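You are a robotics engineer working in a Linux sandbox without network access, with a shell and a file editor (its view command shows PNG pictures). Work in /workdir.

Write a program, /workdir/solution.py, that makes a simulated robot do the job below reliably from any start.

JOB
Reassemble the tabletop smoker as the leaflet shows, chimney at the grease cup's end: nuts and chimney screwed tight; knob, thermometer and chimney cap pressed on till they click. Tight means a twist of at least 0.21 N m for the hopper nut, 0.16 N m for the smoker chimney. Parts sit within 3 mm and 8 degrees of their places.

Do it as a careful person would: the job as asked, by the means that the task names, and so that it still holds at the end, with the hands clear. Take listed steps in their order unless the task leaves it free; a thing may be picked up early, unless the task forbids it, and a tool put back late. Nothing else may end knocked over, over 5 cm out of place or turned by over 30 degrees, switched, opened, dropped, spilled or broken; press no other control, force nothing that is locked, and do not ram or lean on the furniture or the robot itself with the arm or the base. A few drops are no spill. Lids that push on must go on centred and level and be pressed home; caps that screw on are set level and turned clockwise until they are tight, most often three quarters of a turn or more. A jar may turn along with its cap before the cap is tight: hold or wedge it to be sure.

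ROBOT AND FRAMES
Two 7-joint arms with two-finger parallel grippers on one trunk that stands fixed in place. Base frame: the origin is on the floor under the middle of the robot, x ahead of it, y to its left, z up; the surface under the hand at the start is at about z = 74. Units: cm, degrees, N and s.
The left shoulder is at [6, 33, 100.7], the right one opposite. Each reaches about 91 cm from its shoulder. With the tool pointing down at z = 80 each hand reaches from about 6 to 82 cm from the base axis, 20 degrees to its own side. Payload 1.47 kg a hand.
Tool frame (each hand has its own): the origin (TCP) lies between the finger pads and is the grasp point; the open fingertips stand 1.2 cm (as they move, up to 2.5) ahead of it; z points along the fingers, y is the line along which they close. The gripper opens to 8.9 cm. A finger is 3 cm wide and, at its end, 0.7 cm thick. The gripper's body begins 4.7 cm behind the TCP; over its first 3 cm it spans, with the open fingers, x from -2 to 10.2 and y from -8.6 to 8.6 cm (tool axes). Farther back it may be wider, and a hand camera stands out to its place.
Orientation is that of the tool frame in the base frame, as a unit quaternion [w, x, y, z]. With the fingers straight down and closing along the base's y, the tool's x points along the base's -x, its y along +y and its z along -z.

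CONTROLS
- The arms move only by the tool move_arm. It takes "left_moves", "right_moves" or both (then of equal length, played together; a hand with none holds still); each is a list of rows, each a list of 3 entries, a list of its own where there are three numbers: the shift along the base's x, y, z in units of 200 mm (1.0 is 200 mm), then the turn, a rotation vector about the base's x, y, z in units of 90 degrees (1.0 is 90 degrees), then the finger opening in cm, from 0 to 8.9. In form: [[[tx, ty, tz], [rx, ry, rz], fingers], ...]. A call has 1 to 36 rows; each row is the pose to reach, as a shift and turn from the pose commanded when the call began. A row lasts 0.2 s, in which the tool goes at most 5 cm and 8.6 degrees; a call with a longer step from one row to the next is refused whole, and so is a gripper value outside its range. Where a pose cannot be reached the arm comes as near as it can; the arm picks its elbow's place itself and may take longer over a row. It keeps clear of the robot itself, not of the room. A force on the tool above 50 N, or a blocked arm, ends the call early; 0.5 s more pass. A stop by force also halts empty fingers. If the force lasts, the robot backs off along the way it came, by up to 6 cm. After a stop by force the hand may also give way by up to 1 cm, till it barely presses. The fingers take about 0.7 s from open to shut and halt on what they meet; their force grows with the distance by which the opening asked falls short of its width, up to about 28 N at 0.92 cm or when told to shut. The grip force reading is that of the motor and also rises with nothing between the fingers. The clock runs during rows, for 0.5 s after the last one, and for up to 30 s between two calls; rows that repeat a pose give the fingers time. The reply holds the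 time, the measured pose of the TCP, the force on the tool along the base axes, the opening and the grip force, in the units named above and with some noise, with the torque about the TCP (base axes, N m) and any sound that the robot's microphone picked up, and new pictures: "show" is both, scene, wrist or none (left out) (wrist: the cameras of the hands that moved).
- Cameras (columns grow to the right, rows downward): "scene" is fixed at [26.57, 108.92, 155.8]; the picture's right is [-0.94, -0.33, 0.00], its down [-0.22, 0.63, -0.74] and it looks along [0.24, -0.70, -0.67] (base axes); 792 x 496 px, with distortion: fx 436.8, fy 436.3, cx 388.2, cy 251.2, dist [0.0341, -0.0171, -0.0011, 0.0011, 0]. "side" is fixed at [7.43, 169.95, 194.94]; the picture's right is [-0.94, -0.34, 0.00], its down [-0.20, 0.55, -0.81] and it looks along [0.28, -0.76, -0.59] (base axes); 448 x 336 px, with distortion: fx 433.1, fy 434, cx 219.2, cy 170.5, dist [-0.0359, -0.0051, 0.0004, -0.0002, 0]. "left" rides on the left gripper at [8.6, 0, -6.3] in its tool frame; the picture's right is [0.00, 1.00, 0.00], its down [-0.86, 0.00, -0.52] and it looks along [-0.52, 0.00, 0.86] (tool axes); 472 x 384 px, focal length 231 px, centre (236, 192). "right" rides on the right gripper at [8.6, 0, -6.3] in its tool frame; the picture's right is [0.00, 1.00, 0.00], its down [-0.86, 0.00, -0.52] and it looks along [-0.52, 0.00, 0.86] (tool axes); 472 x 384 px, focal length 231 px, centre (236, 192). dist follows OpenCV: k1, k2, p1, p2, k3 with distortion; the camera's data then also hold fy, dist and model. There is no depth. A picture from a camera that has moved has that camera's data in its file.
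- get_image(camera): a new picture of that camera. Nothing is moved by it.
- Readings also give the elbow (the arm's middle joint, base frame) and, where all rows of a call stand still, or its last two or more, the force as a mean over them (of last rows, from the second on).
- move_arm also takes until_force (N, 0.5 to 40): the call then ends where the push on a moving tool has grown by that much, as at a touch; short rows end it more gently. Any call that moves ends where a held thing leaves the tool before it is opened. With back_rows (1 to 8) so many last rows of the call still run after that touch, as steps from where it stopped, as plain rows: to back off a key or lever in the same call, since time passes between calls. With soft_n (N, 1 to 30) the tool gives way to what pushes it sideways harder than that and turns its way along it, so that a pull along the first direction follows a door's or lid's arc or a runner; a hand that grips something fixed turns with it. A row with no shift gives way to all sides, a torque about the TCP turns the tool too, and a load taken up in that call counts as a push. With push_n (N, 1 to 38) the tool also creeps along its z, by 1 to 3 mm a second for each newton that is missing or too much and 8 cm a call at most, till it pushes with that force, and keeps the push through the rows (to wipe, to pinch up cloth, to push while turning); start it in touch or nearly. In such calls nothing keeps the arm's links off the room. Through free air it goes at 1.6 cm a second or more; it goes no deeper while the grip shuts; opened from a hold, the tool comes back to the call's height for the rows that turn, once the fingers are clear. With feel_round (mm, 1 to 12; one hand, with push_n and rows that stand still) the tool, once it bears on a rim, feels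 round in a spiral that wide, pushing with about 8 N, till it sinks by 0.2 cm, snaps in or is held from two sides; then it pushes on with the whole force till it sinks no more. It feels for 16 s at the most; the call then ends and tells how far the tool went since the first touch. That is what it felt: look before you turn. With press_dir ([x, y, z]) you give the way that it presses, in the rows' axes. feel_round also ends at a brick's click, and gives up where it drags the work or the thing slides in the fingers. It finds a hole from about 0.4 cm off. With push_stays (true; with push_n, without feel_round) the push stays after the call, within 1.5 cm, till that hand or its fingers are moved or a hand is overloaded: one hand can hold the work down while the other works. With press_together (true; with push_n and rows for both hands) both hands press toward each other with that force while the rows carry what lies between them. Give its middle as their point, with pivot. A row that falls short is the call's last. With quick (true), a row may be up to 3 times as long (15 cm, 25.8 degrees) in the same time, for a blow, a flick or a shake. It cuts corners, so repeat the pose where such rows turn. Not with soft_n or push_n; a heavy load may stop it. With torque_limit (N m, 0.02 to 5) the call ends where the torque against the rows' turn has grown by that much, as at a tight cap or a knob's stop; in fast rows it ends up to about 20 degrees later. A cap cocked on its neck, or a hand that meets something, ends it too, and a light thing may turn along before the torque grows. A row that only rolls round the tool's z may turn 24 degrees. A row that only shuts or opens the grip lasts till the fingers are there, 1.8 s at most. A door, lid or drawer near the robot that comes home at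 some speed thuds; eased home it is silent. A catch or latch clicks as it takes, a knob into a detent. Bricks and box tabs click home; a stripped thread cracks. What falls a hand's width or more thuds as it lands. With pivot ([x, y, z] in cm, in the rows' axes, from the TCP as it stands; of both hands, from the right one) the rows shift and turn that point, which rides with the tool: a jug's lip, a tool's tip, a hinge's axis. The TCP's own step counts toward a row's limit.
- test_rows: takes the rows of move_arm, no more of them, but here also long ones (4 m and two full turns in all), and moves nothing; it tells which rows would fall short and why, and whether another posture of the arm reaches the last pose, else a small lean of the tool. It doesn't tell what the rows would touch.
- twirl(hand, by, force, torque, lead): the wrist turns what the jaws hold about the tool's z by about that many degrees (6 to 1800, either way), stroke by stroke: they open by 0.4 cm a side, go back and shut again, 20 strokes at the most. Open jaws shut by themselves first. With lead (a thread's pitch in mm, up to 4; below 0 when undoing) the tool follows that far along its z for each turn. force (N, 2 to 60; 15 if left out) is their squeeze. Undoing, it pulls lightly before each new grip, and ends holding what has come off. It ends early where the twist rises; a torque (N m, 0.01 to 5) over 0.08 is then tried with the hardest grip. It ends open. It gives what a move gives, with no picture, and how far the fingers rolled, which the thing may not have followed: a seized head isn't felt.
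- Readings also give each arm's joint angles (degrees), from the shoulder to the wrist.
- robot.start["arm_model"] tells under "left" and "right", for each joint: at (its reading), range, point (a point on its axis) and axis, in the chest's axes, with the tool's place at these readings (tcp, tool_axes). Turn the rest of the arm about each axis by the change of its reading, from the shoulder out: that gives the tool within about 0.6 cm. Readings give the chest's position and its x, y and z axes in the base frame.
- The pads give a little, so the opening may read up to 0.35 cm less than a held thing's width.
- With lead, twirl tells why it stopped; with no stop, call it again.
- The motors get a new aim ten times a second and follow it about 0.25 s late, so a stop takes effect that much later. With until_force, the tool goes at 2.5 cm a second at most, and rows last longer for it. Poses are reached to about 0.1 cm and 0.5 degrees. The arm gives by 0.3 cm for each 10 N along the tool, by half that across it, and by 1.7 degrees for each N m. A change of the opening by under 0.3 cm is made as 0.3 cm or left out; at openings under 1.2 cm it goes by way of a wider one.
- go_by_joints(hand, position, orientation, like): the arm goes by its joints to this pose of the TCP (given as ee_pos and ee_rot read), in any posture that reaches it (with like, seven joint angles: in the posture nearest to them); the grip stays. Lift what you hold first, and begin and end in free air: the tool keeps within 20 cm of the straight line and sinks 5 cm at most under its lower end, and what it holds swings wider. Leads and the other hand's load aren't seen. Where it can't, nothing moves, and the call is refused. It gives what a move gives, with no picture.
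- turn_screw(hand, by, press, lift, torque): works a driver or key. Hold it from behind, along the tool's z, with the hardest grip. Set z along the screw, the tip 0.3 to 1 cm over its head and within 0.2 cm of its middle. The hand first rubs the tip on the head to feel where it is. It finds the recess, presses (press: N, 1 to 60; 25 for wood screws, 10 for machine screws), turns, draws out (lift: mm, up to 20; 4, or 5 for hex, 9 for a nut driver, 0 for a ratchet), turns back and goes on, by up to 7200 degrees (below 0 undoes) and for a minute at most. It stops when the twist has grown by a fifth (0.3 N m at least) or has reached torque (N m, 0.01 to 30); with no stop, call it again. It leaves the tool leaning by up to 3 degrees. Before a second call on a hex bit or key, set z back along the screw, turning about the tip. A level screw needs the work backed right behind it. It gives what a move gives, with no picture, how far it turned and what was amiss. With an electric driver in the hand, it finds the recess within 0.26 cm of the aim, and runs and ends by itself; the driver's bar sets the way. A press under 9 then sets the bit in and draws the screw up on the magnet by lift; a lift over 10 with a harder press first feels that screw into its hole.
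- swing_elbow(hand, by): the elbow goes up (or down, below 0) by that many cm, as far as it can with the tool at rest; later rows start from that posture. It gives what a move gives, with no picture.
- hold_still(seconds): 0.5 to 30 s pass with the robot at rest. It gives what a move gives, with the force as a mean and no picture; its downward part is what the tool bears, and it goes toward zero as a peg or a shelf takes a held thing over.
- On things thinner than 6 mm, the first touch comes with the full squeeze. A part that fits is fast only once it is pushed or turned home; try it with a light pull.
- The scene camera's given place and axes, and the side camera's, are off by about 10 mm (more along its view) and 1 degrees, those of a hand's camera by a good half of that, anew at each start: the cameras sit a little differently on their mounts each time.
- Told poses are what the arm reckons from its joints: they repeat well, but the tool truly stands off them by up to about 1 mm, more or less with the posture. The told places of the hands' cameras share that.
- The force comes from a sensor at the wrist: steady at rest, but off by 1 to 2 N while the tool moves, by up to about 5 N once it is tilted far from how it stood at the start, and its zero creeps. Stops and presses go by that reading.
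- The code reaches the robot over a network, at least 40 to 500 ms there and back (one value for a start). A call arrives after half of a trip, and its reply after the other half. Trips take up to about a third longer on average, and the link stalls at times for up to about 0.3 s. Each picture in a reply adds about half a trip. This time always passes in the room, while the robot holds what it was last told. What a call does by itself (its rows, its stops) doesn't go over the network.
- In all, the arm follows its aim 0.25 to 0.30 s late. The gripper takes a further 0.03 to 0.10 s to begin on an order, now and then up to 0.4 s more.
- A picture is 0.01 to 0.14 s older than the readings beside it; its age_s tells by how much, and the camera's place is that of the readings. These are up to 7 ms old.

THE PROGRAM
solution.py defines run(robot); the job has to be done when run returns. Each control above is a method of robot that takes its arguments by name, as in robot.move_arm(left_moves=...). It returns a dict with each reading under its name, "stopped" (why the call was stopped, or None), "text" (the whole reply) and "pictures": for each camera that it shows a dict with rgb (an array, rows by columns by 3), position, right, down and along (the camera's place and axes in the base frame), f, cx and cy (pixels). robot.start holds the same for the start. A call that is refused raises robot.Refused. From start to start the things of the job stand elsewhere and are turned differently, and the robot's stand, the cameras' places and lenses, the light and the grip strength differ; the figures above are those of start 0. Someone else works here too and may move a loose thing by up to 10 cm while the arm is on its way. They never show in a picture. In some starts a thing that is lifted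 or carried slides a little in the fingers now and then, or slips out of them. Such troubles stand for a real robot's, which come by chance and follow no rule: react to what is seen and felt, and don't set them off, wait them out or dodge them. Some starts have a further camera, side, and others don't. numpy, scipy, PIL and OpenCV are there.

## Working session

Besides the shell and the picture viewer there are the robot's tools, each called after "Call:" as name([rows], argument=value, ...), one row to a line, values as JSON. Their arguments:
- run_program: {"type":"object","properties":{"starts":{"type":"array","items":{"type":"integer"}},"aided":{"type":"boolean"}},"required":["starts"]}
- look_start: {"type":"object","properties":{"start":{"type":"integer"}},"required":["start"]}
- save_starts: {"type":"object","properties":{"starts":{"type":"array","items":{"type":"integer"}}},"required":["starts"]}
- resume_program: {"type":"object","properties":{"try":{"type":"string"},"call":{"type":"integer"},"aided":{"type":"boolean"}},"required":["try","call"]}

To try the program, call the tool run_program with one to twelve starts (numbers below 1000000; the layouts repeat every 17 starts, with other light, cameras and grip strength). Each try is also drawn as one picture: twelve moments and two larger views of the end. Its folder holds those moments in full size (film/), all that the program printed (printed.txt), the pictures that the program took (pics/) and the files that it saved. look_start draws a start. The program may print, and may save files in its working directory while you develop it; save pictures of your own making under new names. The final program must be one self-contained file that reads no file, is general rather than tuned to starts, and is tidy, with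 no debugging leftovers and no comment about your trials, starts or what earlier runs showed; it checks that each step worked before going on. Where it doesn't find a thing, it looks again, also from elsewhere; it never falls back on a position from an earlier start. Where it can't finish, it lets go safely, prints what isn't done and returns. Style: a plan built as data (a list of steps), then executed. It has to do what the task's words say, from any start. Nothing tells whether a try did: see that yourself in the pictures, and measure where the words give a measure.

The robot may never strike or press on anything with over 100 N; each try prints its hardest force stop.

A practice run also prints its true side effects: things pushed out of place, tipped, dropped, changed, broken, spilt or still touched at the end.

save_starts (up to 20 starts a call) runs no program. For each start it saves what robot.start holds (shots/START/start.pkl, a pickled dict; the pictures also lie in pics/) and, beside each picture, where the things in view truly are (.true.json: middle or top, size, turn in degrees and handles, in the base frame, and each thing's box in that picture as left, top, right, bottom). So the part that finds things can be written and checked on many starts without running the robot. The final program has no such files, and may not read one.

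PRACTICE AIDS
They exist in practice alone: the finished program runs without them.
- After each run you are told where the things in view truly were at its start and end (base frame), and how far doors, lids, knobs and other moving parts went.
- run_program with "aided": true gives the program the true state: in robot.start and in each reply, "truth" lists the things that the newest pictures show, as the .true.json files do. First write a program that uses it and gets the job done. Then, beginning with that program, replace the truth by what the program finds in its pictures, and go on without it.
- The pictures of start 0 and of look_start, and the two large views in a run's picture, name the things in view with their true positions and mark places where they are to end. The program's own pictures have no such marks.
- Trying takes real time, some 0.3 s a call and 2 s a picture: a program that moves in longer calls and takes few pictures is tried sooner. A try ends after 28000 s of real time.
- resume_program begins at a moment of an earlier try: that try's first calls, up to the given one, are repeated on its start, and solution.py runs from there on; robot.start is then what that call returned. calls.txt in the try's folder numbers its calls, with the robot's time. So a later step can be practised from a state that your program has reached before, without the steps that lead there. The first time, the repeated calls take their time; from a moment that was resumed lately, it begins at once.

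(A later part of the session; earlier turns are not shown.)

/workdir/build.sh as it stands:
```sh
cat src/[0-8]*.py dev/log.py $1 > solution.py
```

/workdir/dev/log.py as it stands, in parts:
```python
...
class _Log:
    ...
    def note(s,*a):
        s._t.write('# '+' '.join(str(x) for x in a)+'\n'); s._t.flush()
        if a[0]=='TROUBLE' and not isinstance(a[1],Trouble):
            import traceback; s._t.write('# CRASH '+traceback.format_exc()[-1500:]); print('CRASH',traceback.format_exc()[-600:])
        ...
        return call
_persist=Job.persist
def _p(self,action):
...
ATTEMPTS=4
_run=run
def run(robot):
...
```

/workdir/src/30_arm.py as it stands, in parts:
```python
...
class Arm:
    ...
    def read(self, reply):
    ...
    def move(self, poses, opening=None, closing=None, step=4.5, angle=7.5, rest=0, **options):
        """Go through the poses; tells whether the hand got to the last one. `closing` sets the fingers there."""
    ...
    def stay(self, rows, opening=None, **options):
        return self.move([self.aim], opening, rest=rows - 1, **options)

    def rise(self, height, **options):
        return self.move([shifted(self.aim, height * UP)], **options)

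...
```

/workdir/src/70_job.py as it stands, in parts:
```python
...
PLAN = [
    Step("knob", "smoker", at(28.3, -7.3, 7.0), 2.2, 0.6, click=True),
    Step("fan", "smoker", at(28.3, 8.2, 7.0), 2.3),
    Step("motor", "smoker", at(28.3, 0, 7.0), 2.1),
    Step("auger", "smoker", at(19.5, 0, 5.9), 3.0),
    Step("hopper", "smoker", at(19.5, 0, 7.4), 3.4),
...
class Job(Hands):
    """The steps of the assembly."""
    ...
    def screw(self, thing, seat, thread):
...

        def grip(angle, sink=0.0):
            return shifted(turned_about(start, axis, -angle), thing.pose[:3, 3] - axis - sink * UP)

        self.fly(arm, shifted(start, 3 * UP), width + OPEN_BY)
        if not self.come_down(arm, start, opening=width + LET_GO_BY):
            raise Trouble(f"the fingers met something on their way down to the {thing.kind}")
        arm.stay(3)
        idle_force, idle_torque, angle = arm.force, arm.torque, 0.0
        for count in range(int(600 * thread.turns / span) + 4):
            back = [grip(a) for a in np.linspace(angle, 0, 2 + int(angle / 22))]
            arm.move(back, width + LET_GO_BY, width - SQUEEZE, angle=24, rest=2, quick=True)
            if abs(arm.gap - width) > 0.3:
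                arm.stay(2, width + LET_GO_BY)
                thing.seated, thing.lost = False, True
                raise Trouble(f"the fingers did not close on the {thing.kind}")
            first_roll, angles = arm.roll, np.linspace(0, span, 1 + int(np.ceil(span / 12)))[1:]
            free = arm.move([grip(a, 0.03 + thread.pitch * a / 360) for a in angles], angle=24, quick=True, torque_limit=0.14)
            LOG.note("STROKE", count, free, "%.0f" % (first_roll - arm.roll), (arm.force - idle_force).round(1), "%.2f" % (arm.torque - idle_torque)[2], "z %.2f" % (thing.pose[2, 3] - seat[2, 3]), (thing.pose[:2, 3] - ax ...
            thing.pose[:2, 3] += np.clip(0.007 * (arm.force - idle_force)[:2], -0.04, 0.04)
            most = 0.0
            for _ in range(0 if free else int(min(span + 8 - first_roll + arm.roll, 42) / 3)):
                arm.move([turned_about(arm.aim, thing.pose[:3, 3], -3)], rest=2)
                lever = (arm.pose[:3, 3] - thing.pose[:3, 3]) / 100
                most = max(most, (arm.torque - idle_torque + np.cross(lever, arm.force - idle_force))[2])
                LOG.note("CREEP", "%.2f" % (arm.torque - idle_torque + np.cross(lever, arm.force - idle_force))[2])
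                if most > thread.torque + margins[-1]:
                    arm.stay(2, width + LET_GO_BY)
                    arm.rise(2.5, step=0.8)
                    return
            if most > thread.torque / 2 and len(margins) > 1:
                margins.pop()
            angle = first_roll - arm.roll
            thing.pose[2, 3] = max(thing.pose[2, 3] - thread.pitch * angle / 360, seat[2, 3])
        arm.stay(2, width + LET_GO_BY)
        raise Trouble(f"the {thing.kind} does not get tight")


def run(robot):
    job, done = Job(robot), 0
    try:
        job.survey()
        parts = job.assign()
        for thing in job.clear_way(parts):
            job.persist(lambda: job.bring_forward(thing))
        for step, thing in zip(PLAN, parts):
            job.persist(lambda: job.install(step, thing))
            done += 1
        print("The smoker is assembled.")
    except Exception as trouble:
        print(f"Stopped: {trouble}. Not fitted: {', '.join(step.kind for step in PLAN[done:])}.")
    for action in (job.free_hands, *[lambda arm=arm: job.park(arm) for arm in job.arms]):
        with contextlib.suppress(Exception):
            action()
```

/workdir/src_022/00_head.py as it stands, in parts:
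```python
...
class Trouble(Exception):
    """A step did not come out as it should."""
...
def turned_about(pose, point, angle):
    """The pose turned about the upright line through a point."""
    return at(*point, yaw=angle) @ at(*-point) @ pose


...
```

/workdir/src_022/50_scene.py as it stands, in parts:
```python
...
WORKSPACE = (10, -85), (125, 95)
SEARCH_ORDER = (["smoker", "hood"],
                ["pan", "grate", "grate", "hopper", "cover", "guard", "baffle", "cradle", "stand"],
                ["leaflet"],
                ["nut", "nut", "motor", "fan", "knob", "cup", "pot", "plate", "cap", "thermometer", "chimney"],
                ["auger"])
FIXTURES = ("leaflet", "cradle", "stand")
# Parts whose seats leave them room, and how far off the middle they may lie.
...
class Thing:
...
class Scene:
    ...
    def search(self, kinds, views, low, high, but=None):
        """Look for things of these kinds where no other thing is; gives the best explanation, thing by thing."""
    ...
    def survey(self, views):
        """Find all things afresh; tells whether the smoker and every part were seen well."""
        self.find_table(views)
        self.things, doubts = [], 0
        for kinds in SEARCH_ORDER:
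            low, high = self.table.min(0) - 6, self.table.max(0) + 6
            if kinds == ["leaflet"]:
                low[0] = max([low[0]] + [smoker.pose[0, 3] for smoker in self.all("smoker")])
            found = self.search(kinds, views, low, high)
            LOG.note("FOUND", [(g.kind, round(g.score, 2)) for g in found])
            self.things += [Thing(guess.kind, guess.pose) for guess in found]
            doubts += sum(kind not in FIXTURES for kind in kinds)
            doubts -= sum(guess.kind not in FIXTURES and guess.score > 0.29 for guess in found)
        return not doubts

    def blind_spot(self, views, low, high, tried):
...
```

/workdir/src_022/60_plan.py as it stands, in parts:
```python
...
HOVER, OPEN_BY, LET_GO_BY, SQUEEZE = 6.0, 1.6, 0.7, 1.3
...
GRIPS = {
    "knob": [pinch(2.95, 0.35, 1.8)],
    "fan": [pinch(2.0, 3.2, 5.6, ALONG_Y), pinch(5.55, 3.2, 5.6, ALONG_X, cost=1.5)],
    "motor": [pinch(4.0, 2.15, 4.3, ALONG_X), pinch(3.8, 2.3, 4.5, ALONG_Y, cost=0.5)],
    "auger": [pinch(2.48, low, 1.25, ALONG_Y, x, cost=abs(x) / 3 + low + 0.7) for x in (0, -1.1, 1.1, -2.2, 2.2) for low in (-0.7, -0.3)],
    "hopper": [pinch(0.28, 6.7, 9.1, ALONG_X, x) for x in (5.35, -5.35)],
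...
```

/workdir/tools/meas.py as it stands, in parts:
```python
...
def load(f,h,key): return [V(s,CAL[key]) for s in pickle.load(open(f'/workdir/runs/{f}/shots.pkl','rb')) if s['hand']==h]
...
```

```bash
cd /workdir; cat src/30_arm.py; cat dev/lib.py dev/det2.py
```

```text
# ---------------------------------------------------------------- arms

FINGERS_DOWN = np.diag([-1.0, 1.0, -1.0])
CAMERA = frame([8.6, 0, -6.3], np.array([[0, 1, 0], [-0.855, 0, -0.5185], [-0.5185, 0, 0.855]]).T)
CAMERA_PITCH = 31.2
WIDE = 8.9
WRIST_BACK, WRIST_ASIDE = 24.7, 7.6
UPPER_ARM, FOREARM = 29.7, 35.2
NEAREST, FARTHEST, NEAREST_TIP = 19.0, 64.3, 15.0


def tool_axes(roll, tilt=0.0):
    """The camera side faces away from the bearing `roll`; with a tilt the fingers point toward that bearing."""
    return turn([0, 0, roll]) @ turn([0, -tilt, 0]) @ FINGERS_DOWN


def roll_of(tools):
    """A tool's orientation is this roll about the vertical, followed by a lean."""
    across, along = tools[..., :3, 0], tools[..., :3, 2]
    return bearing(-across - along * across[..., 2:] / (1.000001 - along[..., 2:]))


def lean_of(tool):
    axis = np.cross(-UP, tool[:3, 2])
    return unit(axis) * np.degrees(np.arctan2(length(axis), -tool[2, 2]))


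class Arm:
    """One arm: knows what it reaches and turns lists of poses into rows."""

    def __init__(self, robot, side):
        self.robot, self.side = robot, side
        self.sign = 1 if side == "left" else -1
        self.shoulder = np.array(robot.start["chest position"]) + robot.start["arm_model"][side]["point"][0]
        self.opening, self.load, self.parked, self.clicked = WIDE, None, False, False
        self.mount, self.wood, self.misses = np.eye(4), None, []
        self.read(robot.start)

    def read(self, reply):
        def reading(name):
            return np.array(reply[f"{self.side}_{name}"], float)

        self.reply = reply
        self.pose = frame(reading("ee_pos"), Rotation.from_quat(np.roll(reading("ee_rot"), -1)).as_matrix())
        self.aim = self.pose
        self.gap, self.joints, self.elbow = float(reading("opening")), reading("joint angles"), reading("elbow")
        self.force = reading("mean force" if f"{self.side}_mean force" in reply else "wrist_force")
        self.torque = reading("wrist_torque")
        self.clicked |= "snap" in reply["text"] or "click" in reply["text"]
        near = self.middle_roll(self.pose) + self.sign * self.joints[6]
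        self.roll = near + wrap(roll_of(self.pose) - near)
        self.tangled = np.abs(self.joints[[2, 4]]).max() > 110

    def middle_roll(self, tools):
        """The roll at which the last joint is in the middle of its range; the elbow swings out across the chest."""
        azimuth = bearing(tools[..., :3, 3] - self.shoulder)
        return azimuth + 180 + self.sign * 45 * ramp(-self.sign * azimuth, 35, 65)

    def roll_for(self, tool):
        middle = self.middle_roll(tool)
        return middle + wrap(roll_of(tool) - middle)

    def wrist(self, tools):
        return tools[..., :3, 3] - WRIST_BACK * tools[..., :3, 2]

    def spans(self, tools):
        """How far the arm is stretched at these poses, and the level distance of the wrist from the shoulder."""
        along, wrist = tools[..., :3, 2], self.wrist(tools) - self.shoulder
        inward = unit(along * (wrist * along).sum(-1, keepdims=True) - wrist)
        return np.linalg.norm(wrist + WRIST_ASIDE * inward, axis=-1), np.linalg.norm(wrist[..., :2], axis=-1)

    def forearm(self, tools):
        """Points along the forearm at these poses, with the elbow a little lower than the arm holds it."""
        stretch, share = self.spans(tools)[0][:, None, None], np.linspace(0, 0.6, 14)[:, None]
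        bend = np.sqrt(np.maximum(UPPER_ARM ** 2 - ((UPPER_ARM ** 2 - FOREARM ** 2 + stretch ** 2) / (2 * stretch)) ** 2, 0))
        return self.wrist(tools)[:, None] * (1 - share) + self.shoulder * share + 0.75 * bend * ramp(share, 0.15, 0.6) * UP

    def strain(self, tools):
        """How awkward these poses are for the arm, more so near those that it has missed; infinite if out of reach."""
        (stretch, near), wrist = self.spans(tools), self.wrist(tools)
        twist = np.abs(wrap(roll_of(tools) - self.middle_roll(tools)))
        across = ramp(-self.sign * bearing(tools[..., :3, 3] - self.shoulder), 45, 70)
        cost = 2 * ramp(stretch, 58, FARTHEST) + 2 * ramp(near, 25, NEAREST) + 4 * across
        cost += (twist / 120) ** 4 + twist / 400 + 3 * ramp(twist, 148, 158)
        cost += sum(8 * ramp(np.linalg.norm(wrist - self.wrist(miss), axis=-1), 18, 8) for miss in self.misses)
        off_trunk = np.linalg.norm(wrist[..., :2], axis=-1) > 15
        off_other = np.linalg.norm(wrist - self.shoulder * [1, -1, 1], axis=-1) > 28
        off_own = np.linalg.norm(tools[..., :2, 3] - self.shoulder[:2], axis=-1) > NEAREST_TIP
        within = (stretch < FARTHEST) & (near > NEAREST) & (twist < 168) & (tools[..., 2, 2] < -0.4)
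        return np.where(within & off_trunk & off_other & off_own, cost, np.inf)

    def within_reach(self, tool):
        """The pose, moved toward or away from the shoulder as far as the arm needs it."""
        tip = (tool[:3, 3] - self.shoulder) * [1, 1, 0]
        tool = shifted(tool, unit(tip) * max(NEAREST_TIP - length(tip), 0))
        outward = heading(bearing(self.wrist(tool) - self.shoulder))
        for _ in range(4):
            stretch, near = self.spans(tool)
            tool = shifted(tool, outward * (max(NEAREST - near, 0) - max(stretch - FARTHEST, 0)))
        return tool

    def between(self, poses, step, angle):
        """Closely spaced (pose, unwrapped roll) pairs from the commanded pose through the given ones."""
        last, last_roll, path = self.aim, self.roll + wrap(roll_of(self.aim) - self.roll), []
        for pose in poses:
            lean0, lean1, change = lean_of(last), lean_of(pose), wrap(roll_of(pose) - last_roll)
            roll = last_roll + change if abs(change) < 25 else self.roll_for(pose)
            swing = np.hypot(length(lean1 - lean0), roll - last_roll)
            count = int(max(1, np.ceil(length(pose[:3, 3] - last[:3, 3]) / step), np.ceil(swing / angle)))
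            for t in np.arange(1, count + 1) / count:
                now = last_roll + t * (roll - last_roll)
                axes = turn(lean0 + t * (lean1 - lean0)) @ tool_axes(now)
                path.append((frame(last[:3, 3] + t * (pose[:3, 3] - last[:3, 3]), axes), now))
            last, last_roll = pose, roll
        return path

    def play(self, rows, **options):
        """One call with a row for each (pose, opening); tells whether the hand got to the last one."""
        moves = [[((pose[:3, 3] - self.aim[:3, 3]) / 20).tolist(), (turn_between(self.aim, pose) / 90).tolist(),
                  float(np.clip(opening, 0, WIDE))] for pose, opening in rows]
        self.parked, self.opening, last = False, moves[-1][2], rows[-1][0]
        self.read(self.robot.move_arm(**{self.side + "_moves": moves}, **options))
        arrived = not self.reply["stopped"] and close_to(self.pose, last, 1.2, 6)
        if arrived and not options.keys() & {"push_n", "show"}:
            self.aim = last
        elif "row's line" in self.reply["text"]:
            self.aim = shifted(last, (self.pose[2, 3] - last[2, 3]) * UP)
        return arrived

    def move(self, poses, opening=None, closing=None, step=4.5, angle=7.5, rest=0, **options):
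        """Go through the poses; tells whether the hand got to the last one. `closing` sets the fingers there."""
        path = self.between(poses, step, angle)
        rows = [(*place, self.opening if opening is None else opening) for place in path + path[-1:] * rest]
        if closing is not None:
            rows.append((*path[-1], closing))
        while rows:
            count = max(1, sum(np.cumprod([abs(roll - self.roll) < 175 for _, roll, _ in rows[:36]])))
            now, rows = rows[:count], rows[count:]
            if not self.play([(pose, fingers) for pose, _, fingers in now], **options):
                return False
        return True

    def stay(self, rows, opening=None, **options):
        return self.move([self.aim], opening, rest=rows - 1, **options)

    def rise(self, height, **options):
        return self.move([shifted(self.aim, height * UP)], **options)

    def raise_elbow(self):
        """Bring an elbow that has swung aside back over the line from the shoulder to the wrist."""
        if abs((self.elbow - self.shoulder) @ heading(bearing(self.wrist(self.pose) - self.shoulder) + 90)) > 9:
            self.read(self.robot.swing_elbow(hand=self.side, by=25))

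    def straighten(self):
        """Take the plainest posture for the present pose."""
        azimuth, twist = bearing(self.wrist(self.pose) - self.shoulder), self.roll_for(self.pose) - self.middle_roll(self.pose)
        like = [-self.sign * azimuth, 0, 0, self.joints[3], 0, 60, self.sign * twist]
        with contextlib.suppress(self.robot.Refused):
            self.read(self.robot.go_by_joints(hand=self.side, position=self.reply[self.side + "_ee_pos"],
                                              orientation=self.reply[self.side + "_ee_rot"], like=list(map(float, like))))
import glob,time,pickle
for f in sorted(glob.glob('/workdir/src/[0-8]*.py')): exec(compile(open(f).read(),f,'exec'))
from tools.logs import read,decode
def survey(s):
    return sorted(glob.glob(f'/workdir/runs/01[2-9]_start{s}')+glob.glob(f'/workdir/runs/0[2-9]?_start{s}'))[:1] or glob.glob(f'/workdir/runs/009_start{s}') + glob.glob(f'/workdir/runs/01[01]_start{s}')
class LOG:
    notes=[]; loud=False
    def note(*a):
        LOG.notes.append(a)
        if LOG.loud: print(*a)
    def keep(*a): pass
np.set_printoptions(suppress=True,linewidth=200)
from tools.mont import mont as _mont
def mont(ims,cols,out="v/a.png",scale=1.0): _mont(ims,cols,out,scale)
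import json
def truth(s):
    out={}
    for f in glob.glob(f'/workdir/shots/{s%17}/pics/*.true.json'):
        for o in json.load(open(f))['things']: out[(o['name'],tuple(o['centre']))]=o
    return list(out.values())
KIND={'pellet auger':'auger','auger motor':'motor','draft fan':'fan','small pellet hopper':'hopper','hopper guard':'guard','hopper cover':'cover','fire pot':'pot','burn plate':'plate','heat baffle':'baffle','small drip pan':'pan','half grate':'grate','grease cup':'cup','smoker hood':'hood','control knob':'knob','hopper nut':'nut'}
class FakeRobot:
    def __init__(s,d): s.start=d
def load_survey(s,path=None):
    L=read(path or survey(s)[0]); rb=FakeRobot(L[0][2]); arms={h:Arm(rb,h) for h in('left','right')}; views=[]
    for n,k,d in L:
        if n=='keep': break
        for h in arms:
            if h in d['pictures']: arms[h].read(decode(d)); views.append(View(arms[h]))
    try: M=pickle.load(open('/workdir/dev/mounts.pkl','rb'))
    except: M={}
    for h,a in arms.items():
        vs=[v for v in views if v.arm is a]
        a.mount=mount_from_features(vs)
        for v in vs: v.update()
        a.wood=wood_tone(vs)
    return arms,views
def draw(v,things,z=1,box=None,gamma=.75,sp=None):
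    lo,hi=(np.array([0,0]),np.array([472,384])) if box is None else box
    im=cv2.resize((255*(v.rgb[lo[1]:hi[1],lo[0]:hi[0],::-1]/255.)**gamma).astype(np.uint8),None,fx=z,fy=z,interpolation=cv2.INTER_CUBIC)
    for k,(S,pose) in enumerate(things):
        P,D=S.outline_points(carry(inverse(pose),v.eye),sp or length(v.eye-pose[:3,3])/60/z)
        if not len(P): continue
        P=carry(pose,P); P=P[v.shows(P,[t for j,t in enumerate(things) if j!=k])]
        for p in (v.pixels(P)-lo+.5)*z-.5: cv2.circle(im,tuple(np.round(p).astype(int).tolist()),0,(0,255,0),-1)
    return im
def crop(v,S,pose,size=160,others=()):
    uv=v.pixels(carry(pose,S.vertices)); lo=np.maximum(uv.min(0)-8,0).astype(int); hi=np.minimum(uv.max(0)+8,[472,384]).astype(int)
    if (hi-lo).min()<8: return np.zeros((8,8,3),np.uint8)
    return draw(v,[(S,pose),*others],size/(hi-lo).max(),(lo,hi))
def scene(s):
    arms,views=load_survey(s); th,tb,lv,M=pickle.load(open(f'/workdir/dev/scene{s}.pkl','rb')); sc=Scene(); sc.things=[Thing(*t) for t in th]; sc.table=tb
    for h in arms: arms[h].mount=M[h]
    for v in views: v.update()
    return sc,arms,views
class _A: pass
class Keep: pass
def keeps(run,s,name=None,kind=None):
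    out=[]
    for n,k,d in read(glob.glob(f'/workdir/runs/{run}_start{s}*')[0] if not glob.glob(f'/workdir/runs/{run}_start{s}') else f'/workdir/runs/{run}_start{s}'):
        if n!='keep' or (name and k not in name.split(',')): continue
        if kind and (d['thing'] is None or d['things'][d['thing']][0]!=kind): continue
        K=Keep(); K.name=k; K.n=d['n']; K.s=s; K.hold=d['hold']; sc=K.scene=Scene(); sc.table=d['table']; sc.level=d['level']
        for kd,p,f in d['things']: t=Thing(kd,p); t.seated=f; sc.things.append(t)
        K.thing=None if d['thing'] is None else sc.things[d['thing']]; K.host=None if d['host'] is None else sc.things[d['host']]
        K.arms={}
        for h,(m,w) in d['arms'].items(): a=K.arms[h]=_A(); a.mount=m; a.wood=w; a.side=h
        K.views=[]
        for h,tool,gap,told,f,c,png in d['views']:
            v=View.__new__(View); v.arm=K.arms[h]; v.tool=tool; v.gap=gap; v.told=told; v.focal=f; v.centre=c; v.rgb=cv2.imdecode(png,1); v.update(); K.views.append(v)
        out.append(K)
    return out
def cropb(v,S,pose,size=400,others=(),plain=False,pad=10):
    uv=v.pixels(carry(pose,S.vertices)); lo=np.maximum(uv.min(0)-pad,0).astype(int); hi=np.minimum(uv.max(0)+pad,[472,384]).astype(int)
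    if (hi-lo).min()<8: return np.zeros((8,8,3),np.uint8)
    z=size/(hi-lo).max(); im=draw(v,[],z,(lo,hi),gamma=.65)
    if not plain:
        for S2,p2 in [(S,pose),*others]:
            P,_=S2.outline_points(carry(inverse(p2),v.eye),length(v.eye-pose[:3,3])/231*7/z); P=carry(p2,P); P=P[v.shows(P)]
            for p in (v.pixels(P)-lo+.5)*z-.5: cv2.rectangle(im,tuple(np.floor(p).astype(int).tolist()),tuple((np.floor(p)+1).astype(int).tolist()),(0,255,0),-1)
    return im

def plan_scene(s):
    import os
    rb=FakeRobot(pickle.load(open(f'/workdir/shots/{s%17}/start.pkl','rb'))); arms=[Arm(rb,h) for h in('left','right')]
    th,tb,lv,M=pickle.load(open(f'/workdir/dev/scene{s}.pkl','rb')); sc=Scene(); sc.things=[Thing(*t) for t in th]; sc.table=tb
    return sc,arms
def mkviews(arms,raw):
    out=[]
    for h,tool,gap,told,f,c,png in raw:
        v=View.__new__(View); v.arm=arms[h]; v.tool=tool; v.gap=gap; v.told=told; v.focal=f; v.centre=c; v.rgb=cv2.imdecode(png,1); v.update(); out.append(v)
    return out
_C=[]
def case(i):
    if not _C: _C.extend(pickle.load(open('/workdir/dev/cases.pkl','rb')))
    c=_C[i]; d=c['first']; K=Keep(); K.__dict__.update(c); sc=K.scene=Scene(); sc.table=d['table']; sc.level=d['level']
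    for (kd,p,f),(lost,askew,holder) in zip(d['things'],d['flags']): t=Thing(kd,p.copy()); t.seated=f; t.lost=lost; t.askew=askew; sc.things.append(t)
    K.thing=sc.things[c['thing']]; K.arms={}
    for h,(m,w) in d['arms'].items(): a=K.arms[h]=_A(); a.mount=m; a.wood=w; a.side=h
    K.views=mkviews(K.arms,c['pool']); K.takes=[mkviews(K.arms,t) for t in c['takes']]
    K.true=None if not c['truth'] else min(c['truth'],key=lambda t:length(np.array(t[0][:2])-K.thing.middle[:2]))
    return K
def around(v,p,r=5,size=190):
    c=v.pixels(np.array([p],float))[0]; h=r*v.focal/length(v.eye-p); M=np.array([[size/2/h,0,size/2-c[0]*size/2/h],[0,size/2/h,size/2-c[1]*size/2/h]])
    return cv2.warpAffine((255*(v.rgb[...,::-1]/255.)**.75).astype(np.uint8),M,(size,size),flags=cv2.INTER_CUBIC)
def first_keep(run,s):
    f=open(f'/workdir/runs/{run}_start{s}/log.pkl','rb')
    while 1:
        n,k,d=pickle.load(f)
        if n=='keep': break
    K=Keep(); sc=K.scene=Scene(); sc.table=d['table']; sc.level=d['level']
    for kd,p,fl in d['things']: sc.things.append(Thing(kd,p))
    K.arms={}
    for h,(m,w) in d['arms'].items(): a=K.arms[h]=_A(); a.mount=m; a.wood=w; a.side=h
    K.views=mkviews(K.arms,d['views'])
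    return K
def some_keeps(run,s,name,kind,count):
    f=open(f'/workdir/runs/{run}_start{s}/log.pkl','rb'); out=[]
    while len(out)<count:
        try: n,k,d=pickle.load(f)
        except EOFError: break
        if n!='keep' or k not in name.split(',') or (kind and (d['thing'] is None or d['things'][d['thing']][0]!=kind)): continue
        K=Keep(); K.n=d['n']; sc=K.scene=Scene(); sc.table=d['table']; sc.level=d['level']
        for (kd,p,fl),(lost,askew,holder) in zip(d['things'],d['flags']): t=Thing(kd,p); t.seated=fl; t.lost=lost; t.askew=askew; sc.things.append(t)
        K.thing=None if d['thing'] is None else sc.things[d['thing']]; K.arms={}
        for h,(m,w) in d['arms'].items(): a=K.arms[h]=_A(); a.mount=m; a.wood=w; a.side=h
        K.views=mkviews(K.arms,d['views']); out.append(K)
    return out
from dev.lib import *
import sys
def do(run,s):
    t=time.time(); K=keeps(run,s,'survey')[0]; views=K.views[:16+2*(sys.argv[1]>"018")] if '-a' not in sys.argv else K.views; sc=Scene(); LOG.notes=[]; ok=sc.survey(views); t1=time.time()
    scores=[x for n in LOG.notes if n[0]=='FOUND' for x in n[1]]
    sc.adjust(views,list(K.arms.values()))
    errs=[]
    for o in truth(s):
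        k=KIND[o['name']]; ts=sc.all(k)
        if not ts: errs.append((k,np.array([99.,99]),0)); continue
        th=min(ts,key=lambda t:length(t.middle[:2]-o['centre'][:2])); e=th.middle[:2]-o['centre'][:2]; per=RESTS[k][0][1]
        ey=wrap(yaw_of(th.pose)-o['yaw'],180) if per else 0
        errs.append((k,e,ey))
    sm=sc.all('smoker')[0].pose
    print(s,len(K.views),'%.0f+%.0fs'%(t1-t,time.time()-t1),ok,'lvl %.2f'%sc.level,'BAD',[(k,e.round(1).tolist(),round(y)) for k,e,y in errs if length(e)>.25 or abs(y)>2],
      'weak',[x for x in scores if x[1]<.42],flush=True)
    pickle.dump(([(t.kind,t.pose) for t in sc.things],sc.table,sc.level,{h:a.mount for h,a in K.arms.items()}),open(f'/workdir/dev/scene{s}.pkl','wb'))
if __name__=='__main__':
    for s in [int(a) for a in sys.argv[2:] if a[0]!='-']: do(sys.argv[1],s)
```

```bash
cd /workdir; grep -n 'SCREW' runs/022_start8[0-9]/log.txt | cut -c1-130; n=$(grep -n 'SCREW nut' runs/022_start87/log.txt | cut -d: -f1 | tr '\n' ' '); echo $n; sed -n '/def stroke/,/^    def /p' src/60_plan.py; sed -n 1,30p src/00_head.py
```

```text
runs/022_start80/log.txt:303:# SCREW nut right span 80 tilt 46 high 0.79
runs/022_start80/log.txt:434:# SCREW nut right span 170 tilt 0 high 0.69
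runs/022_start80/log.txt:914:# SCREW chimney left span 170 tilt 0 high 0.80
runs/022_start81/log.txt:250:# SCREW nut right span 170 tilt 0 high 0.71
runs/022_start81/log.txt:353:# SCREW nut right span 170 tilt 0 high 0.83
runs/022_start81/log.txt:794:# SCREW chimney left span 170 tilt 0 high 0.79
runs/022_start82/log.txt:234:# SCREW nut right span 170 tilt 0 high 0.86
runs/022_start82/log.txt:307:# SCREW nut right span 170 tilt 0 high 0.80
runs/022_start82/log.txt:752:# SCREW chimney left span 170 tilt 0 high 0.80
runs/022_start83/log.txt:214:# SCREW nut right span 170 tilt 0 high 0.87
runs/022_start83/log.txt:290:# SCREW nut right span 170 tilt 0 high 0.87
runs/022_start83/log.txt:793:# SCREW chimney left span 170 tilt 0 high 0.76
runs/022_start84/log.txt:615:# SCREW nut right span 120 tilt 30 high 0.77
runs/022_start84/log.txt:705:# SCREW nut right span 170 tilt 0 high 0.71
runs/022_start84/log.txt:1342:# SCREW chimney left span 170 tilt 0 high 0.37
runs/022_start85/log.txt:263:# SCREW nut right span 110 tilt 20 high 0.81
runs/022_start85/log.txt:370:# SCREW nut right span 160 tilt 0 high 0.83
runs/022_start85/log.txt:822:# SCREW chimney left span 160 tilt 0 high 0.74
runs/022_start86/log.txt:260:# SCREW nut right span 160 tilt 0 high 0.83
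runs/022_start86/log.txt:338:# SCREW nut right span 160 tilt 0 high 0.88
runs/022_start86/log.txt:965:# SCREW chimney left span 170 tilt 0 high 0.77
runs/022_start87/log.txt:234:# SCREW nut right span 100 tilt 46 high 0.83
runs/022_start87/log.txt:302:# SCREW nut right span 170 tilt 0 high 0.81
runs/022_start87/log.txt:831:# SCREW chimney left span 160 tilt 0 high 0.74
runs/022_start88/log.txt:275:# SCREW nut right span 120 tilt 20 high 0.89
runs/022_start88/log.txt:415:# SCREW nut right span 160 tilt 0 high 0.87
runs/022_start88/log.txt:844:# SCREW chimney left span 170 tilt 0 high 0.78
runs/022_start89/log.txt:215:# SCREW nut right span 160 tilt 0 high 0.93
runs/022_start89/log.txt:301:# SCREW nut right span 160 tilt 0 high 0.90
runs/022_start89/log.txt:760:# SCREW chimney left span 170 tilt 0 high 0.78
234 302
    def stroke(self):
        """The arm, the pose from which it turns the part clockwise, and the angle for which it has room."""
        grips, options = GRIPS[self.thing.kind][0], []
        turns = np.array([at(*self.thing.pose[:3, 3], yaw=-angle) for angle in range(0, 360, 10)])
        tools = turns[:, None] @ grips.tools[::len(ALL_ROUND)]
        for arm in self.arms:
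            worst = costs = effort(arm, tools, grips.width, LET_GO_BY, 3, self.relief)
            for count in range(1, 19):
                worst = np.maximum(worst, np.roll(costs, -count, 0))
                if count > 3:
                    best = np.unravel_index(worst.argmin(), worst.shape)
                    options.append((worst[best] + 40 / (count - 1), arm, tools[best], 10 * (count - 1)))
        cost, *choice = min(options, key=score_of)
        if np.isinf(cost):
            raise Trouble(f"no arm can turn the {self.thing.kind}")
        return choice
"""Reassemble the tabletop smoker with two arms and their wrist cameras.

Lengths are in cm, angles in degrees, poses are 4 x 4 matrices in the base frame.
"""
import contextlib
import itertools
from collections import namedtuple

import cv2
import numpy as np
from scipy.optimize import least_squares
from scipy.spatial.transform import Rotation

UP = np.array([0.0, 0.0, 1.0])
TABLE = 74.0


class Trouble(Exception):
    """A step did not come out as it should."""


# ---------------------------------------------------------------- poses

def turn(vector):
    """Rotation matrix of a rotation vector."""
    return cv2.Rodrigues(np.radians(np.asarray(vector, float)))[0]


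def turn_vector(matrix):
    return Rotation.from_matrix(matrix).as_rotvec(degrees=True)
```

```bash
cd /workdir; sed -n 234,262p runs/022_start87/log.txt | sed -E 's/wrist_//g; s/ee_pos[^|]*\|//; s/time_s[^|]*\|//' | cut -c1-330; echo; sed -n 303,433p runs/022_start80/log.txt | grep '^#' | cut -c1-100 | tr '\n' ';' | cut -c1-3500
```

```text
# SCREW nut right span 100 tilt 46 high 0.83
178 [977] move_arm {'right_moves': 5, 'quick': True}   force: [-0.7, 2.0, 0.7] | torque: [-0.26, -0.06, -0.13] | opening: 4.56 | gripper_force: 0.0 | joint angles: [-20.6, 70.4, 74.6, 65.7, -31.1, 51.8, -52.6]
179 [979] swing_elbow {'hand': 'right', 'by': 25}   force: [-0.8, 2.2, 0.8] | torque: [-0.27, -0.08, -0.15] | opening: 4.56 | gripper_force: 0.0 | joint angles: [-1.9, 49.3, 29.8, 66.0, 24.7, 50.4, -78.9] | right hand out of reach, approached as far as the arm can: row 1
180 [980] move_arm {'right_moves': 4}   force: [-0.6, 2.1, 0.4] | mean force: [-0.6, 2.12, 0.51] | torque: [-0.25, -0.07, -0.13] | opening: 3.56 | gripper_force: 0.1 | joint angles: [-2.1, 49.3, 29.9, 66.0, 24.6, 50.5, -78.8]
181 [982] move_arm {'right_moves': 7, 'until_force': 7}   force: [-1.1, 2.0, 0.8] | torque: [-0.26, -0.09, -0.17] | opening: 3.56 | gripper_force: 0.1 | joint angles: [-2.4, 50.8, 30.2, 68.6, 25.2, 46.9, -80.9]
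182 [983] move_arm {'right_moves': 3}   force: [-0.7, 2.3, 0.9] | mean force: [-0.75, 2.15, 0.74] | torque: [-0.3, -0.07, -0.14] | opening: 3.56 | gripper_force: 0.0 | joint angles: [-2.4, 50.8, 30.2, 68.6, 25.2, 46.9, -80.9]
183 [985] move_arm {'right_moves': 5, 'quick': True}   force: [0.0, 2.2, 0.9] | mean force: [-0.5, 2.18, 0.73] | torque: [-0.29, -0.06, -0.16] | opening: 2.88 | gripper_force: 28.1 | joint angles: [-2.4, 50.8, 30.2, 68.6, 25.2, 46.9, -80.9]
184 [989] move_arm {'right_moves': 9, 'quick': True, 'torque_limit': 0.14}   force: [1.1, 0.9, -1.2] | torque: [0.13, -0.19, 0.03] | opening: 2.88 | gripper_force: 28.0 | joint angles: [64.0, 46.9, -43.9, 92.4, 29.7, 10.7, 9.5] | stopped in row 9 (right hand): the torque grew by the amount asked; the commanded pose is now the me
# STROKE 0 False 75 [ 1.8 -1.2 -1.9] 0.17 z 0.83 [0. 0.]
185 [992] move_arm {'right_moves': 3}   force: [-0.3, -0.4, -0.9] | mean force: [-0.1, -0.28, -0.85] | torque: [0.11, -0.17, 0.02] | opening: 2.88 | gripper_force: 27.8 | joint angles: [66.2, 48.7, -47.2, 91.5, 29.5, 12.5, 13.5]
# CREEP 0.18
186 [994] move_arm {'right_moves': 3}   force: [-0.1, -0.7, -1.3] | mean force: [0.12, -0.84, -1.24] | torque: [0.06, -0.18, 0.02] | opening: 2.88 | gripper_force: 27.6 | joint angles: [68.5, 51.1, -50.8, 90.4, 29.3, 15.0, 18.4]
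# CREEP 0.18
187 [996] move_arm {'right_moves': 3}   force: [-0.1, -0.6, -0.8] | mean force: [0.0, -0.55, -1.06] | torque: [0.09, -0.11, 0.05] | opening: 2.88 | gripper_force: 28.0 | joint angles: [70.3, 53.4, -53.9, 89.1, 29.0, 17.6, 23.0]
# CREEP 0.21
188 [998] move_arm {'right_moves': 3}   force: [0.2, -0.5, -1.2] | mean force: [0.17, -0.31, -1.08] | torque: [0.1, -0.15, 0.05] | opening: 2.88 | gripper_force: 28.1 | joint angles: [71.7, 55.5, -56.6, 87.6, 28.7, 20.4, 27.3]
# CREEP 0.21
189 [1000] move_arm {'right_moves': 3}   force: [-0.1, -0.6, -1.2] | mean force: [-0.24, -0.82, -1.25] | torque: [0.08, -0.14, 0.06] | opening: 2.88 | gripper_force: 28.1 | joint angles: [72.7, 57.7, -59.0, 85.9, 28.3, 23.4, 31.6]
# CREEP 0.22
190 [1001] move_arm {'right_moves': 3}   force: [0.0, -0.8, -1.3] | mean force: [0.05, -0.83, -1.46] | torque: [0.06, -0.14, 0.06] | opening: 2.88 | gripper_force: 27.9 | joint angles: [73.3, 59.7, -61.2, 84.0, 27.9, 26.6, 35.9]
# CREEP 0.22
191 [1003] move_arm {'right_moves': 3}   force: [0.1, -1.1, -1.3] | mean force: [0.11, -1.26, -1.28] | torque: [0.08, -0.13, 0.04] | opening: 2.88 | gripper_force: 27.1 | joint angles: [73.7, 61.7, -63.1, 81.8, 27.4, 30.0, 40.0]
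# CREEP 0.20
192 [1005] move_arm {'right_moves': 3}   force: [-0.6, -0.2, -1.5] | mean force: [-0.02, -1.11, -1.39] | torque: [0.13, -0.19, 0.1] | opening: 2.88 | gripper_force: 28.3 | joint angles: [73.7, 63.5, -64.7, 79.5, 26.8, 33.3, 43.9]
# CREEP 0.26
193 [1007] move_arm {'right_moves': 3}   force: [-0.7, 1.2, -1.8] | mean force: [-0.59, 0.98, -1.66] | torque: [0.11, -0.19, 0.12] | opening: 2.88 | gripper_force: 28.2 | joint angles: [73.5, 65.0, -65.9, 77.2, 26.3, 36.5, 47.3]
# CREEP 0.27
194 [1009] move_arm {'right_moves': 3}   force: [-0.4, 1.0, -1.8] | mean force: [-0.59, 0.97, -1.61] | torque: [0.11, -0.15, 0.12] | opening: 2.88 | gripper_force: 27.9 | joint angles: [72.8, 66.6, -67.1, 74.1, 25.7, 40.4, 51.2]
# CREEP 0.27

# SCREW nut right span 80 tilt 46 high 0.79;# STROKE 0 True 80 [-0.3  1.  -1.1] 0.00 z 0.79 [0. 0.];# STROKE 1 True 80 [0.1 0.5 1. ] 0.00 z 0.76 [-0.    0.01];# STROKE 2 True 80 [-0.4  0.3 -0.8] 0.02 z 0.73 [-0.    0.01];# STROKE 3 True 80 [ 0.1 -1.6 -1.3] 0.01 z 0.71 [-0.    0.01];# STROKE 4 True 80 [-0.   1.4 -1.4] 0.05 z 0.68 [-0.  0.];# STROKE 5 True 80 [0.8 0.5 1.3] 0.07 z 0.65 [-0.    0.01];# STROKE 6 True 80 [ 3.9 -0.2 -1.2] 0.05 z 0.62 [0.   0.02];# STROKE 7 True 80 [ 0.6 -0.2 -1.4] 0.02 z 0.60 [0.03 0.01];# STROKE 8 True 80 [ 0.7  0.1 -0.8] -0.01 z 0.57 [0.03 0.01];# STROKE 9 True 80 [-2.3 -2.2  0.1] -0.03 z 0.54 [0.04 0.01];# STROKE 10 True 80 [0.7 1.5 1.2] 0.05 z 0.51 [ 0.02 -0.  ];# STROKE 11 True 80 [-2.6  1.5 -1.4] -0.02 z 0.48 [0.03 0.01];# STROKE 12 True 80 [-3.4 -1.  -0.7] 0.04 z 0.46 [0.01 0.02];# STROKE 13 True 80 [0.3 1.  0.4] 0.02 z 0.43 [-0.02  0.01];# STROKE 14 True 80 [-0.1  1.  -0.3] 0.01 z 0.40 [-0.01  0.02];# STROKE 15 True 80 [ 1.4  0.5 -0.4] 0.00 z 0.37 [-0.02  0.03];# STROKE 16 True 80 [ 0.3 -1.2  1.5] 0.01 z 0.35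 [-0.01  0.03];# STROKE 17 True 80 [ 1.  -0.8 -1.1] 0.01 z 0.32 [-0.    0.02];# STROKE 18 True 80 [ 2.7 -0.2  1.6] 0.06 z 0.29 [0.   0.02];# STROKE 19 True 80 [ 0.7  0.5 -0.6] 0.01 z 0.26 [0.02 0.02];# STROKE 20 True 80 [0.6 0.8 0.1] -0.01 z 0.23 [0.03 0.02];# STROKE 21 True 80 [-0.3  0.5  1.2] 0.05 z 0.21 [0.03 0.02];# STROKE 22 True 80 [ 1.   2.4 -2.4] 0.02 z 0.18 [0.03 0.03];# STROKE 23 True 80 [-3.4  0.5 -1.3] 0.03 z 0.15 [0.04 0.04];# STROKE 24 True 80 [ 0.6 -0.2  1.7] 0.04 z 0.12 [0.01 0.05];# STROKE 25 True 80 [ 0.8  2.  -0.8] 0.00 z 0.10 [0.02 0.05];# STROKE 26 True 80 [-2.8 -1.2 -0.7] 0.06 z 0.07 [0.02 0.06];# STROKE 27 False 57 [ 3.7  1.  -0.7] 0.10 z 0.04 [0.   0.05];# CREEP 0.27;# CREEP 0.22;# CREEP 0.23;# CREEP 0.27;# take nut right tilt 0 cost 1.3;# REFINE nut score 0.64 moved [-0.01  0.01 -0.01] at [ 45.94 -23.41  74.63] tilt 0;# gap 2.88 of 2.90 force [ 1.16  0.43 -0.25];# SLIDE nut 0 [-0.03  0.    0.02] [-0. -0. -0.] 0.84;# HOST smoker edges 0.61 [ 0.03  0.01 -0.  ];# SEAT nut short 1.53 [ 1.1  0.6 -1.1];# SLIDE nut 0 [-0.02  0.01  0.02] [-0.  0.  0.] 0.81;# SEARCH nut look_again short 1.53 [ 0.01 -0.03];# TOUCH [0. 0.] 0.69;# SEARCH nut feel_round short 0.69 [-0.01 -0.09];
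```

```bash
cd /workdir; export OMP_NUM_THREADS=1 OPENBLAS_NUM_THREADS=1; cat > /tmp/e1.py <<'EOF'
from tools.ed import *
sub('00_head.py','from collections import namedtuple','from collections import Counter, namedtuple')
sub('50_scene.py','''SEARCH_ORDER = (["smoker", "hood"],
                ["pan", "grate", "grate", "hopper", "cover", "guard", "baffle", "cradle", "stand"],
                ["leaflet"],
                ["nut", "nut", "motor", "fan", "knob", "cup", "pot", "plate", "cap", "thermometer", "chimney"],
                ["auger"])
''','''SMALL_PARTS = ["nut", "nut", "motor", "fan", "knob", "cup", "pot", "plate", "cap", "thermometer", "chimney"]
# The things that are looked for together, unless found already, and the score from which a find is kept.
SEARCH_ORDER = ((["smoker", "hood"], 0),
                (["pan", "grate", "grate", "hopper", "cover", "guard", "baffle", "cradle", "stand"], 0),
                (["leaflet"], 0),
                (SMALL_PARTS, 0.42),
                (SMALL_PARTS + ["auger"], 0))
''')
sub('50_scene.py','''        self.things, doubts = [], 0
        for kinds in SEARCH_ORDER:
''','''        self.things, seen_well = [], 0
        for kinds, least in SEARCH_ORDER:
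''')
sub('50_scene.py','''            found = self.search(kinds, views, low, high)
            LOG.note("FOUND", [(g.kind, round(g.score, 2)) for g in found])
            self.things += [Thing(guess.kind, guess.pose) for guess in found]
            doubts += sum(kind not in FIXTURES for kind in kinds)
            doubts -= sum(guess.kind not in FIXTURES and guess.score > 0.29 for guess in found)
        return not doubts
''','''            missing = list((Counter(kinds) - Counter(thing.kind for thing in self.things)).elements())
            found = [guess for guess in self.search(missing, views, low, high) if guess.score > least]
            LOG.note("FOUND", [(g.kind, round(g.score, 2)) for g in found])
            self.things += [Thing(guess.kind, guess.pose) for guess in found]
            seen_well += sum(guess.kind not in FIXTURES and guess.score > 0.29 for guess in found)
        return seen_well > len(PLAN)
''')
s=open('src/70_job.py').read()
a=s.index('            most = 0.0\n'); b=s.index('            angle = first_roll - arm.roll\n')
s=s[:a]+'''            twist = 0 if free else self.tighten(arm, thing, thread.torque + margins[-1], span + 8 - first_roll + arm.roll)
            if twist > thread.torque + margins[0]:
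                arm.rise(2.5, step=0.8)
                return
            if twist > thread.torque / 2 and len(margins) > 1:
                margins.pop()
'''+s[b:]
s=s.replace('''        raise Trouble(f"the {thing.kind} does not get tight")
''','''        raise Trouble(f"the {thing.kind} does not get tight")

    def tighten(self, arm, thing, wanted, room):
        """Turn a part on in small steps, by `room` at most, until the twist is as wanted; gives the twist at the end.
        The sensor's zero depends on the arm's posture, so it is read with open fingers before and after."""
        width = GRIPS[thing.kind][0].width

        def twist():
            return (arm.torque + np.cross((arm.pose - thing.pose)[:3, 3] / 100, arm.force))[2]

        arm.stay(3, width + LET_GO_BY)
        idle = last = twist()
        arm.stay(1, width - SQUEEZE)
        for angle in np.arange(3, min(room, 45), 3):
            arm.move([turned_about(arm.aim, thing.pose[:3, 3], -3)], rest=2)
            last = twist()
            LOG.note("CREEP", "%.2f" % (last - idle))
            if last - idle > wanted or angle > 9 and last - idle < wanted / 4:
                break
        arm.stay(3, width + LET_GO_BY)
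        LOG.note("TWIST", "%.2f" % (last - twist()))
        return last - twist()
''')
s=s.replace("        idle_force, idle_torque, angle = arm.force, arm.torque, 0.0\n        for count in range(","        idle_force, angle = arm.force, 0.0\n        for _ in range(")
s=s.replace('LOG.note("STROKE", count, free, "%.0f" % (first_roll - arm.roll), (arm.force - idle_force).round(1), "%.2f" % (arm.torque - idle_torque)[2],','LOG.note("STROKE", free, "%.0f" % (first_roll - arm.roll), (arm.force - idle_force).round(1), "%.2f" % arm.torque[2],')
open('src/70_job.py','w').write(s)
s=open('dev/log.py').read()
a=s.index('_persist=Job.persist'); b=s.index('_run=run')
open('dev/log.py','w').write(s[:a]+s[b:])
EOF
python /tmp/e1.py 2>&1 || PYTHONPATH=/workdir:$PYTHONPATH python /tmp/e1.py; sed -n '/def screw/,/^def run/p' src/70_job.py; tail -8 dev/log.py; python - <<'EOF'
import pickle
d=pickle.load(open('/tmp/fv_84.pkl','rb')); print(type(d), d.keys() if isinstance(d,dict) else len(d))
EOF
```

```text
    def screw(self, thing, seat, thread):
        """Turn a part clockwise, stroke by stroke, until it is tight."""
        arm, start, span = Router(self.scene, self.arms, thing).stroke()
        width, axis, margins = GRIPS[thing.kind][0].width, thing.pose[:3, 3].copy(), [0.02, 0.04, 0.06]
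        LOG.note("SCREW", thing.kind, arm.side, "span", span, "tilt %.0f" % length(lean_of(start)), "high %.2f" % (axis[2] - seat[2, 3]))

        def grip(angle, sink=0.0):
            return shifted(turned_about(start, axis, -angle), thing.pose[:3, 3] - axis - sink * UP)

        self.fly(arm, shifted(start, 3 * UP), width + OPEN_BY)
        if not self.come_down(arm, start, opening=width + LET_GO_BY):
            raise Trouble(f"the fingers met something on their way down to the {thing.kind}")
        arm.stay(3)
        idle_force, angle = arm.force, 0.0
        for _ in range(int(600 * thread.turns / span) + 4):
            back = [grip(a) for a in np.linspace(angle, 0, 2 + int(angle / 22))]
            arm.move(back, width + LET_GO_BY, width - SQUEEZE, angle=24, rest=2, quick=True)
            if abs(arm.gap - width) > 0.3:
                arm.stay(2, width + LET_GO_BY)
                thing.seated, thing.lost = False, True
                raise Trouble(f"the fingers did not close on the {thing.kind}")
            first_roll, angles = arm.roll, np.linspace(0, span, 1 + int(np.ceil(span / 12)))[1:]
            free = arm.move([grip(a, 0.03 + thread.pitch * a / 360) for a in angles], angle=24, quick=True, torque_limit=0.14)
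            LOG.note("STROKE", free, "%.0f" % (first_roll - arm.roll), (arm.force - idle_force).round(1), "%.2f" % arm.torque[2], "z %.2f" % (thing.pose[2, 3] - seat[2, 3]), (thing.pose[:2, 3] - axis[:2]).round(2))
            thing.pose[:2, 3] += np.clip(0.007 * (arm.force - idle_force)[:2], -0.04, 0.04)
            twist = 0 if free else self.tighten(arm, thing, thread.torque + margins[-1], span + 8 - first_roll + arm.roll)
            if twist > thread.torque + margins[0]:
                arm.rise(2.5, step=0.8)
                return
            if twist > thread.torque / 2 and len(margins) > 1:
                margins.pop()
            angle = first_roll - arm.roll
            thing.pose[2, 3] = max(thing.pose[2, 3] - thread.pitch * angle / 360, seat[2, 3])
        arm.stay(2, width + LET_GO_BY)
        raise Trouble(f"the {thing.kind} does not get tight")

    def tighten(self, arm, thing, wanted, room):
        """Turn a part on in small steps, by `room` at most, until the twist is as wanted; gives the twist at the end.
        The sensor's zero depends on the arm's posture, so it is read with open fingers before and after."""
        width = GRIPS[thing.kind][0].width

        def twist():
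            return (arm.torque + np.cross((arm.pose - thing.pose)[:3, 3] / 100, arm.force))[2]

        arm.stay(3, width + LET_GO_BY)
        idle = last = twist()
        arm.stay(1, width - SQUEEZE)
        for angle in np.arange(3, min(room, 45), 3):
            arm.move([turned_about(arm.aim, thing.pose[:3, 3], -3)], rest=2)
            last = twist()
            LOG.note("CREEP", "%.2f" % (last - idle))
            if last - idle > wanted or angle > 9 and last - idle < wanted / 4:
                break
        arm.stay(3, width + LET_GO_BY)
        LOG.note("TWIST", "%.2f" % (last - twist()))
        return last - twist()


def run(robot):
        return call
_run=run
def run(robot):
    global LOG
    LOG=_Log(robot); c=_time.process_time()
    np.set_printoptions(suppress=True,linewidth=200)
    try: _run(LOG)
    finally: print('real %.0f cpu %.0f'%(_time.time()-LOG._t0,_time.process_time()-c))
<class 'tuple'> 3
```

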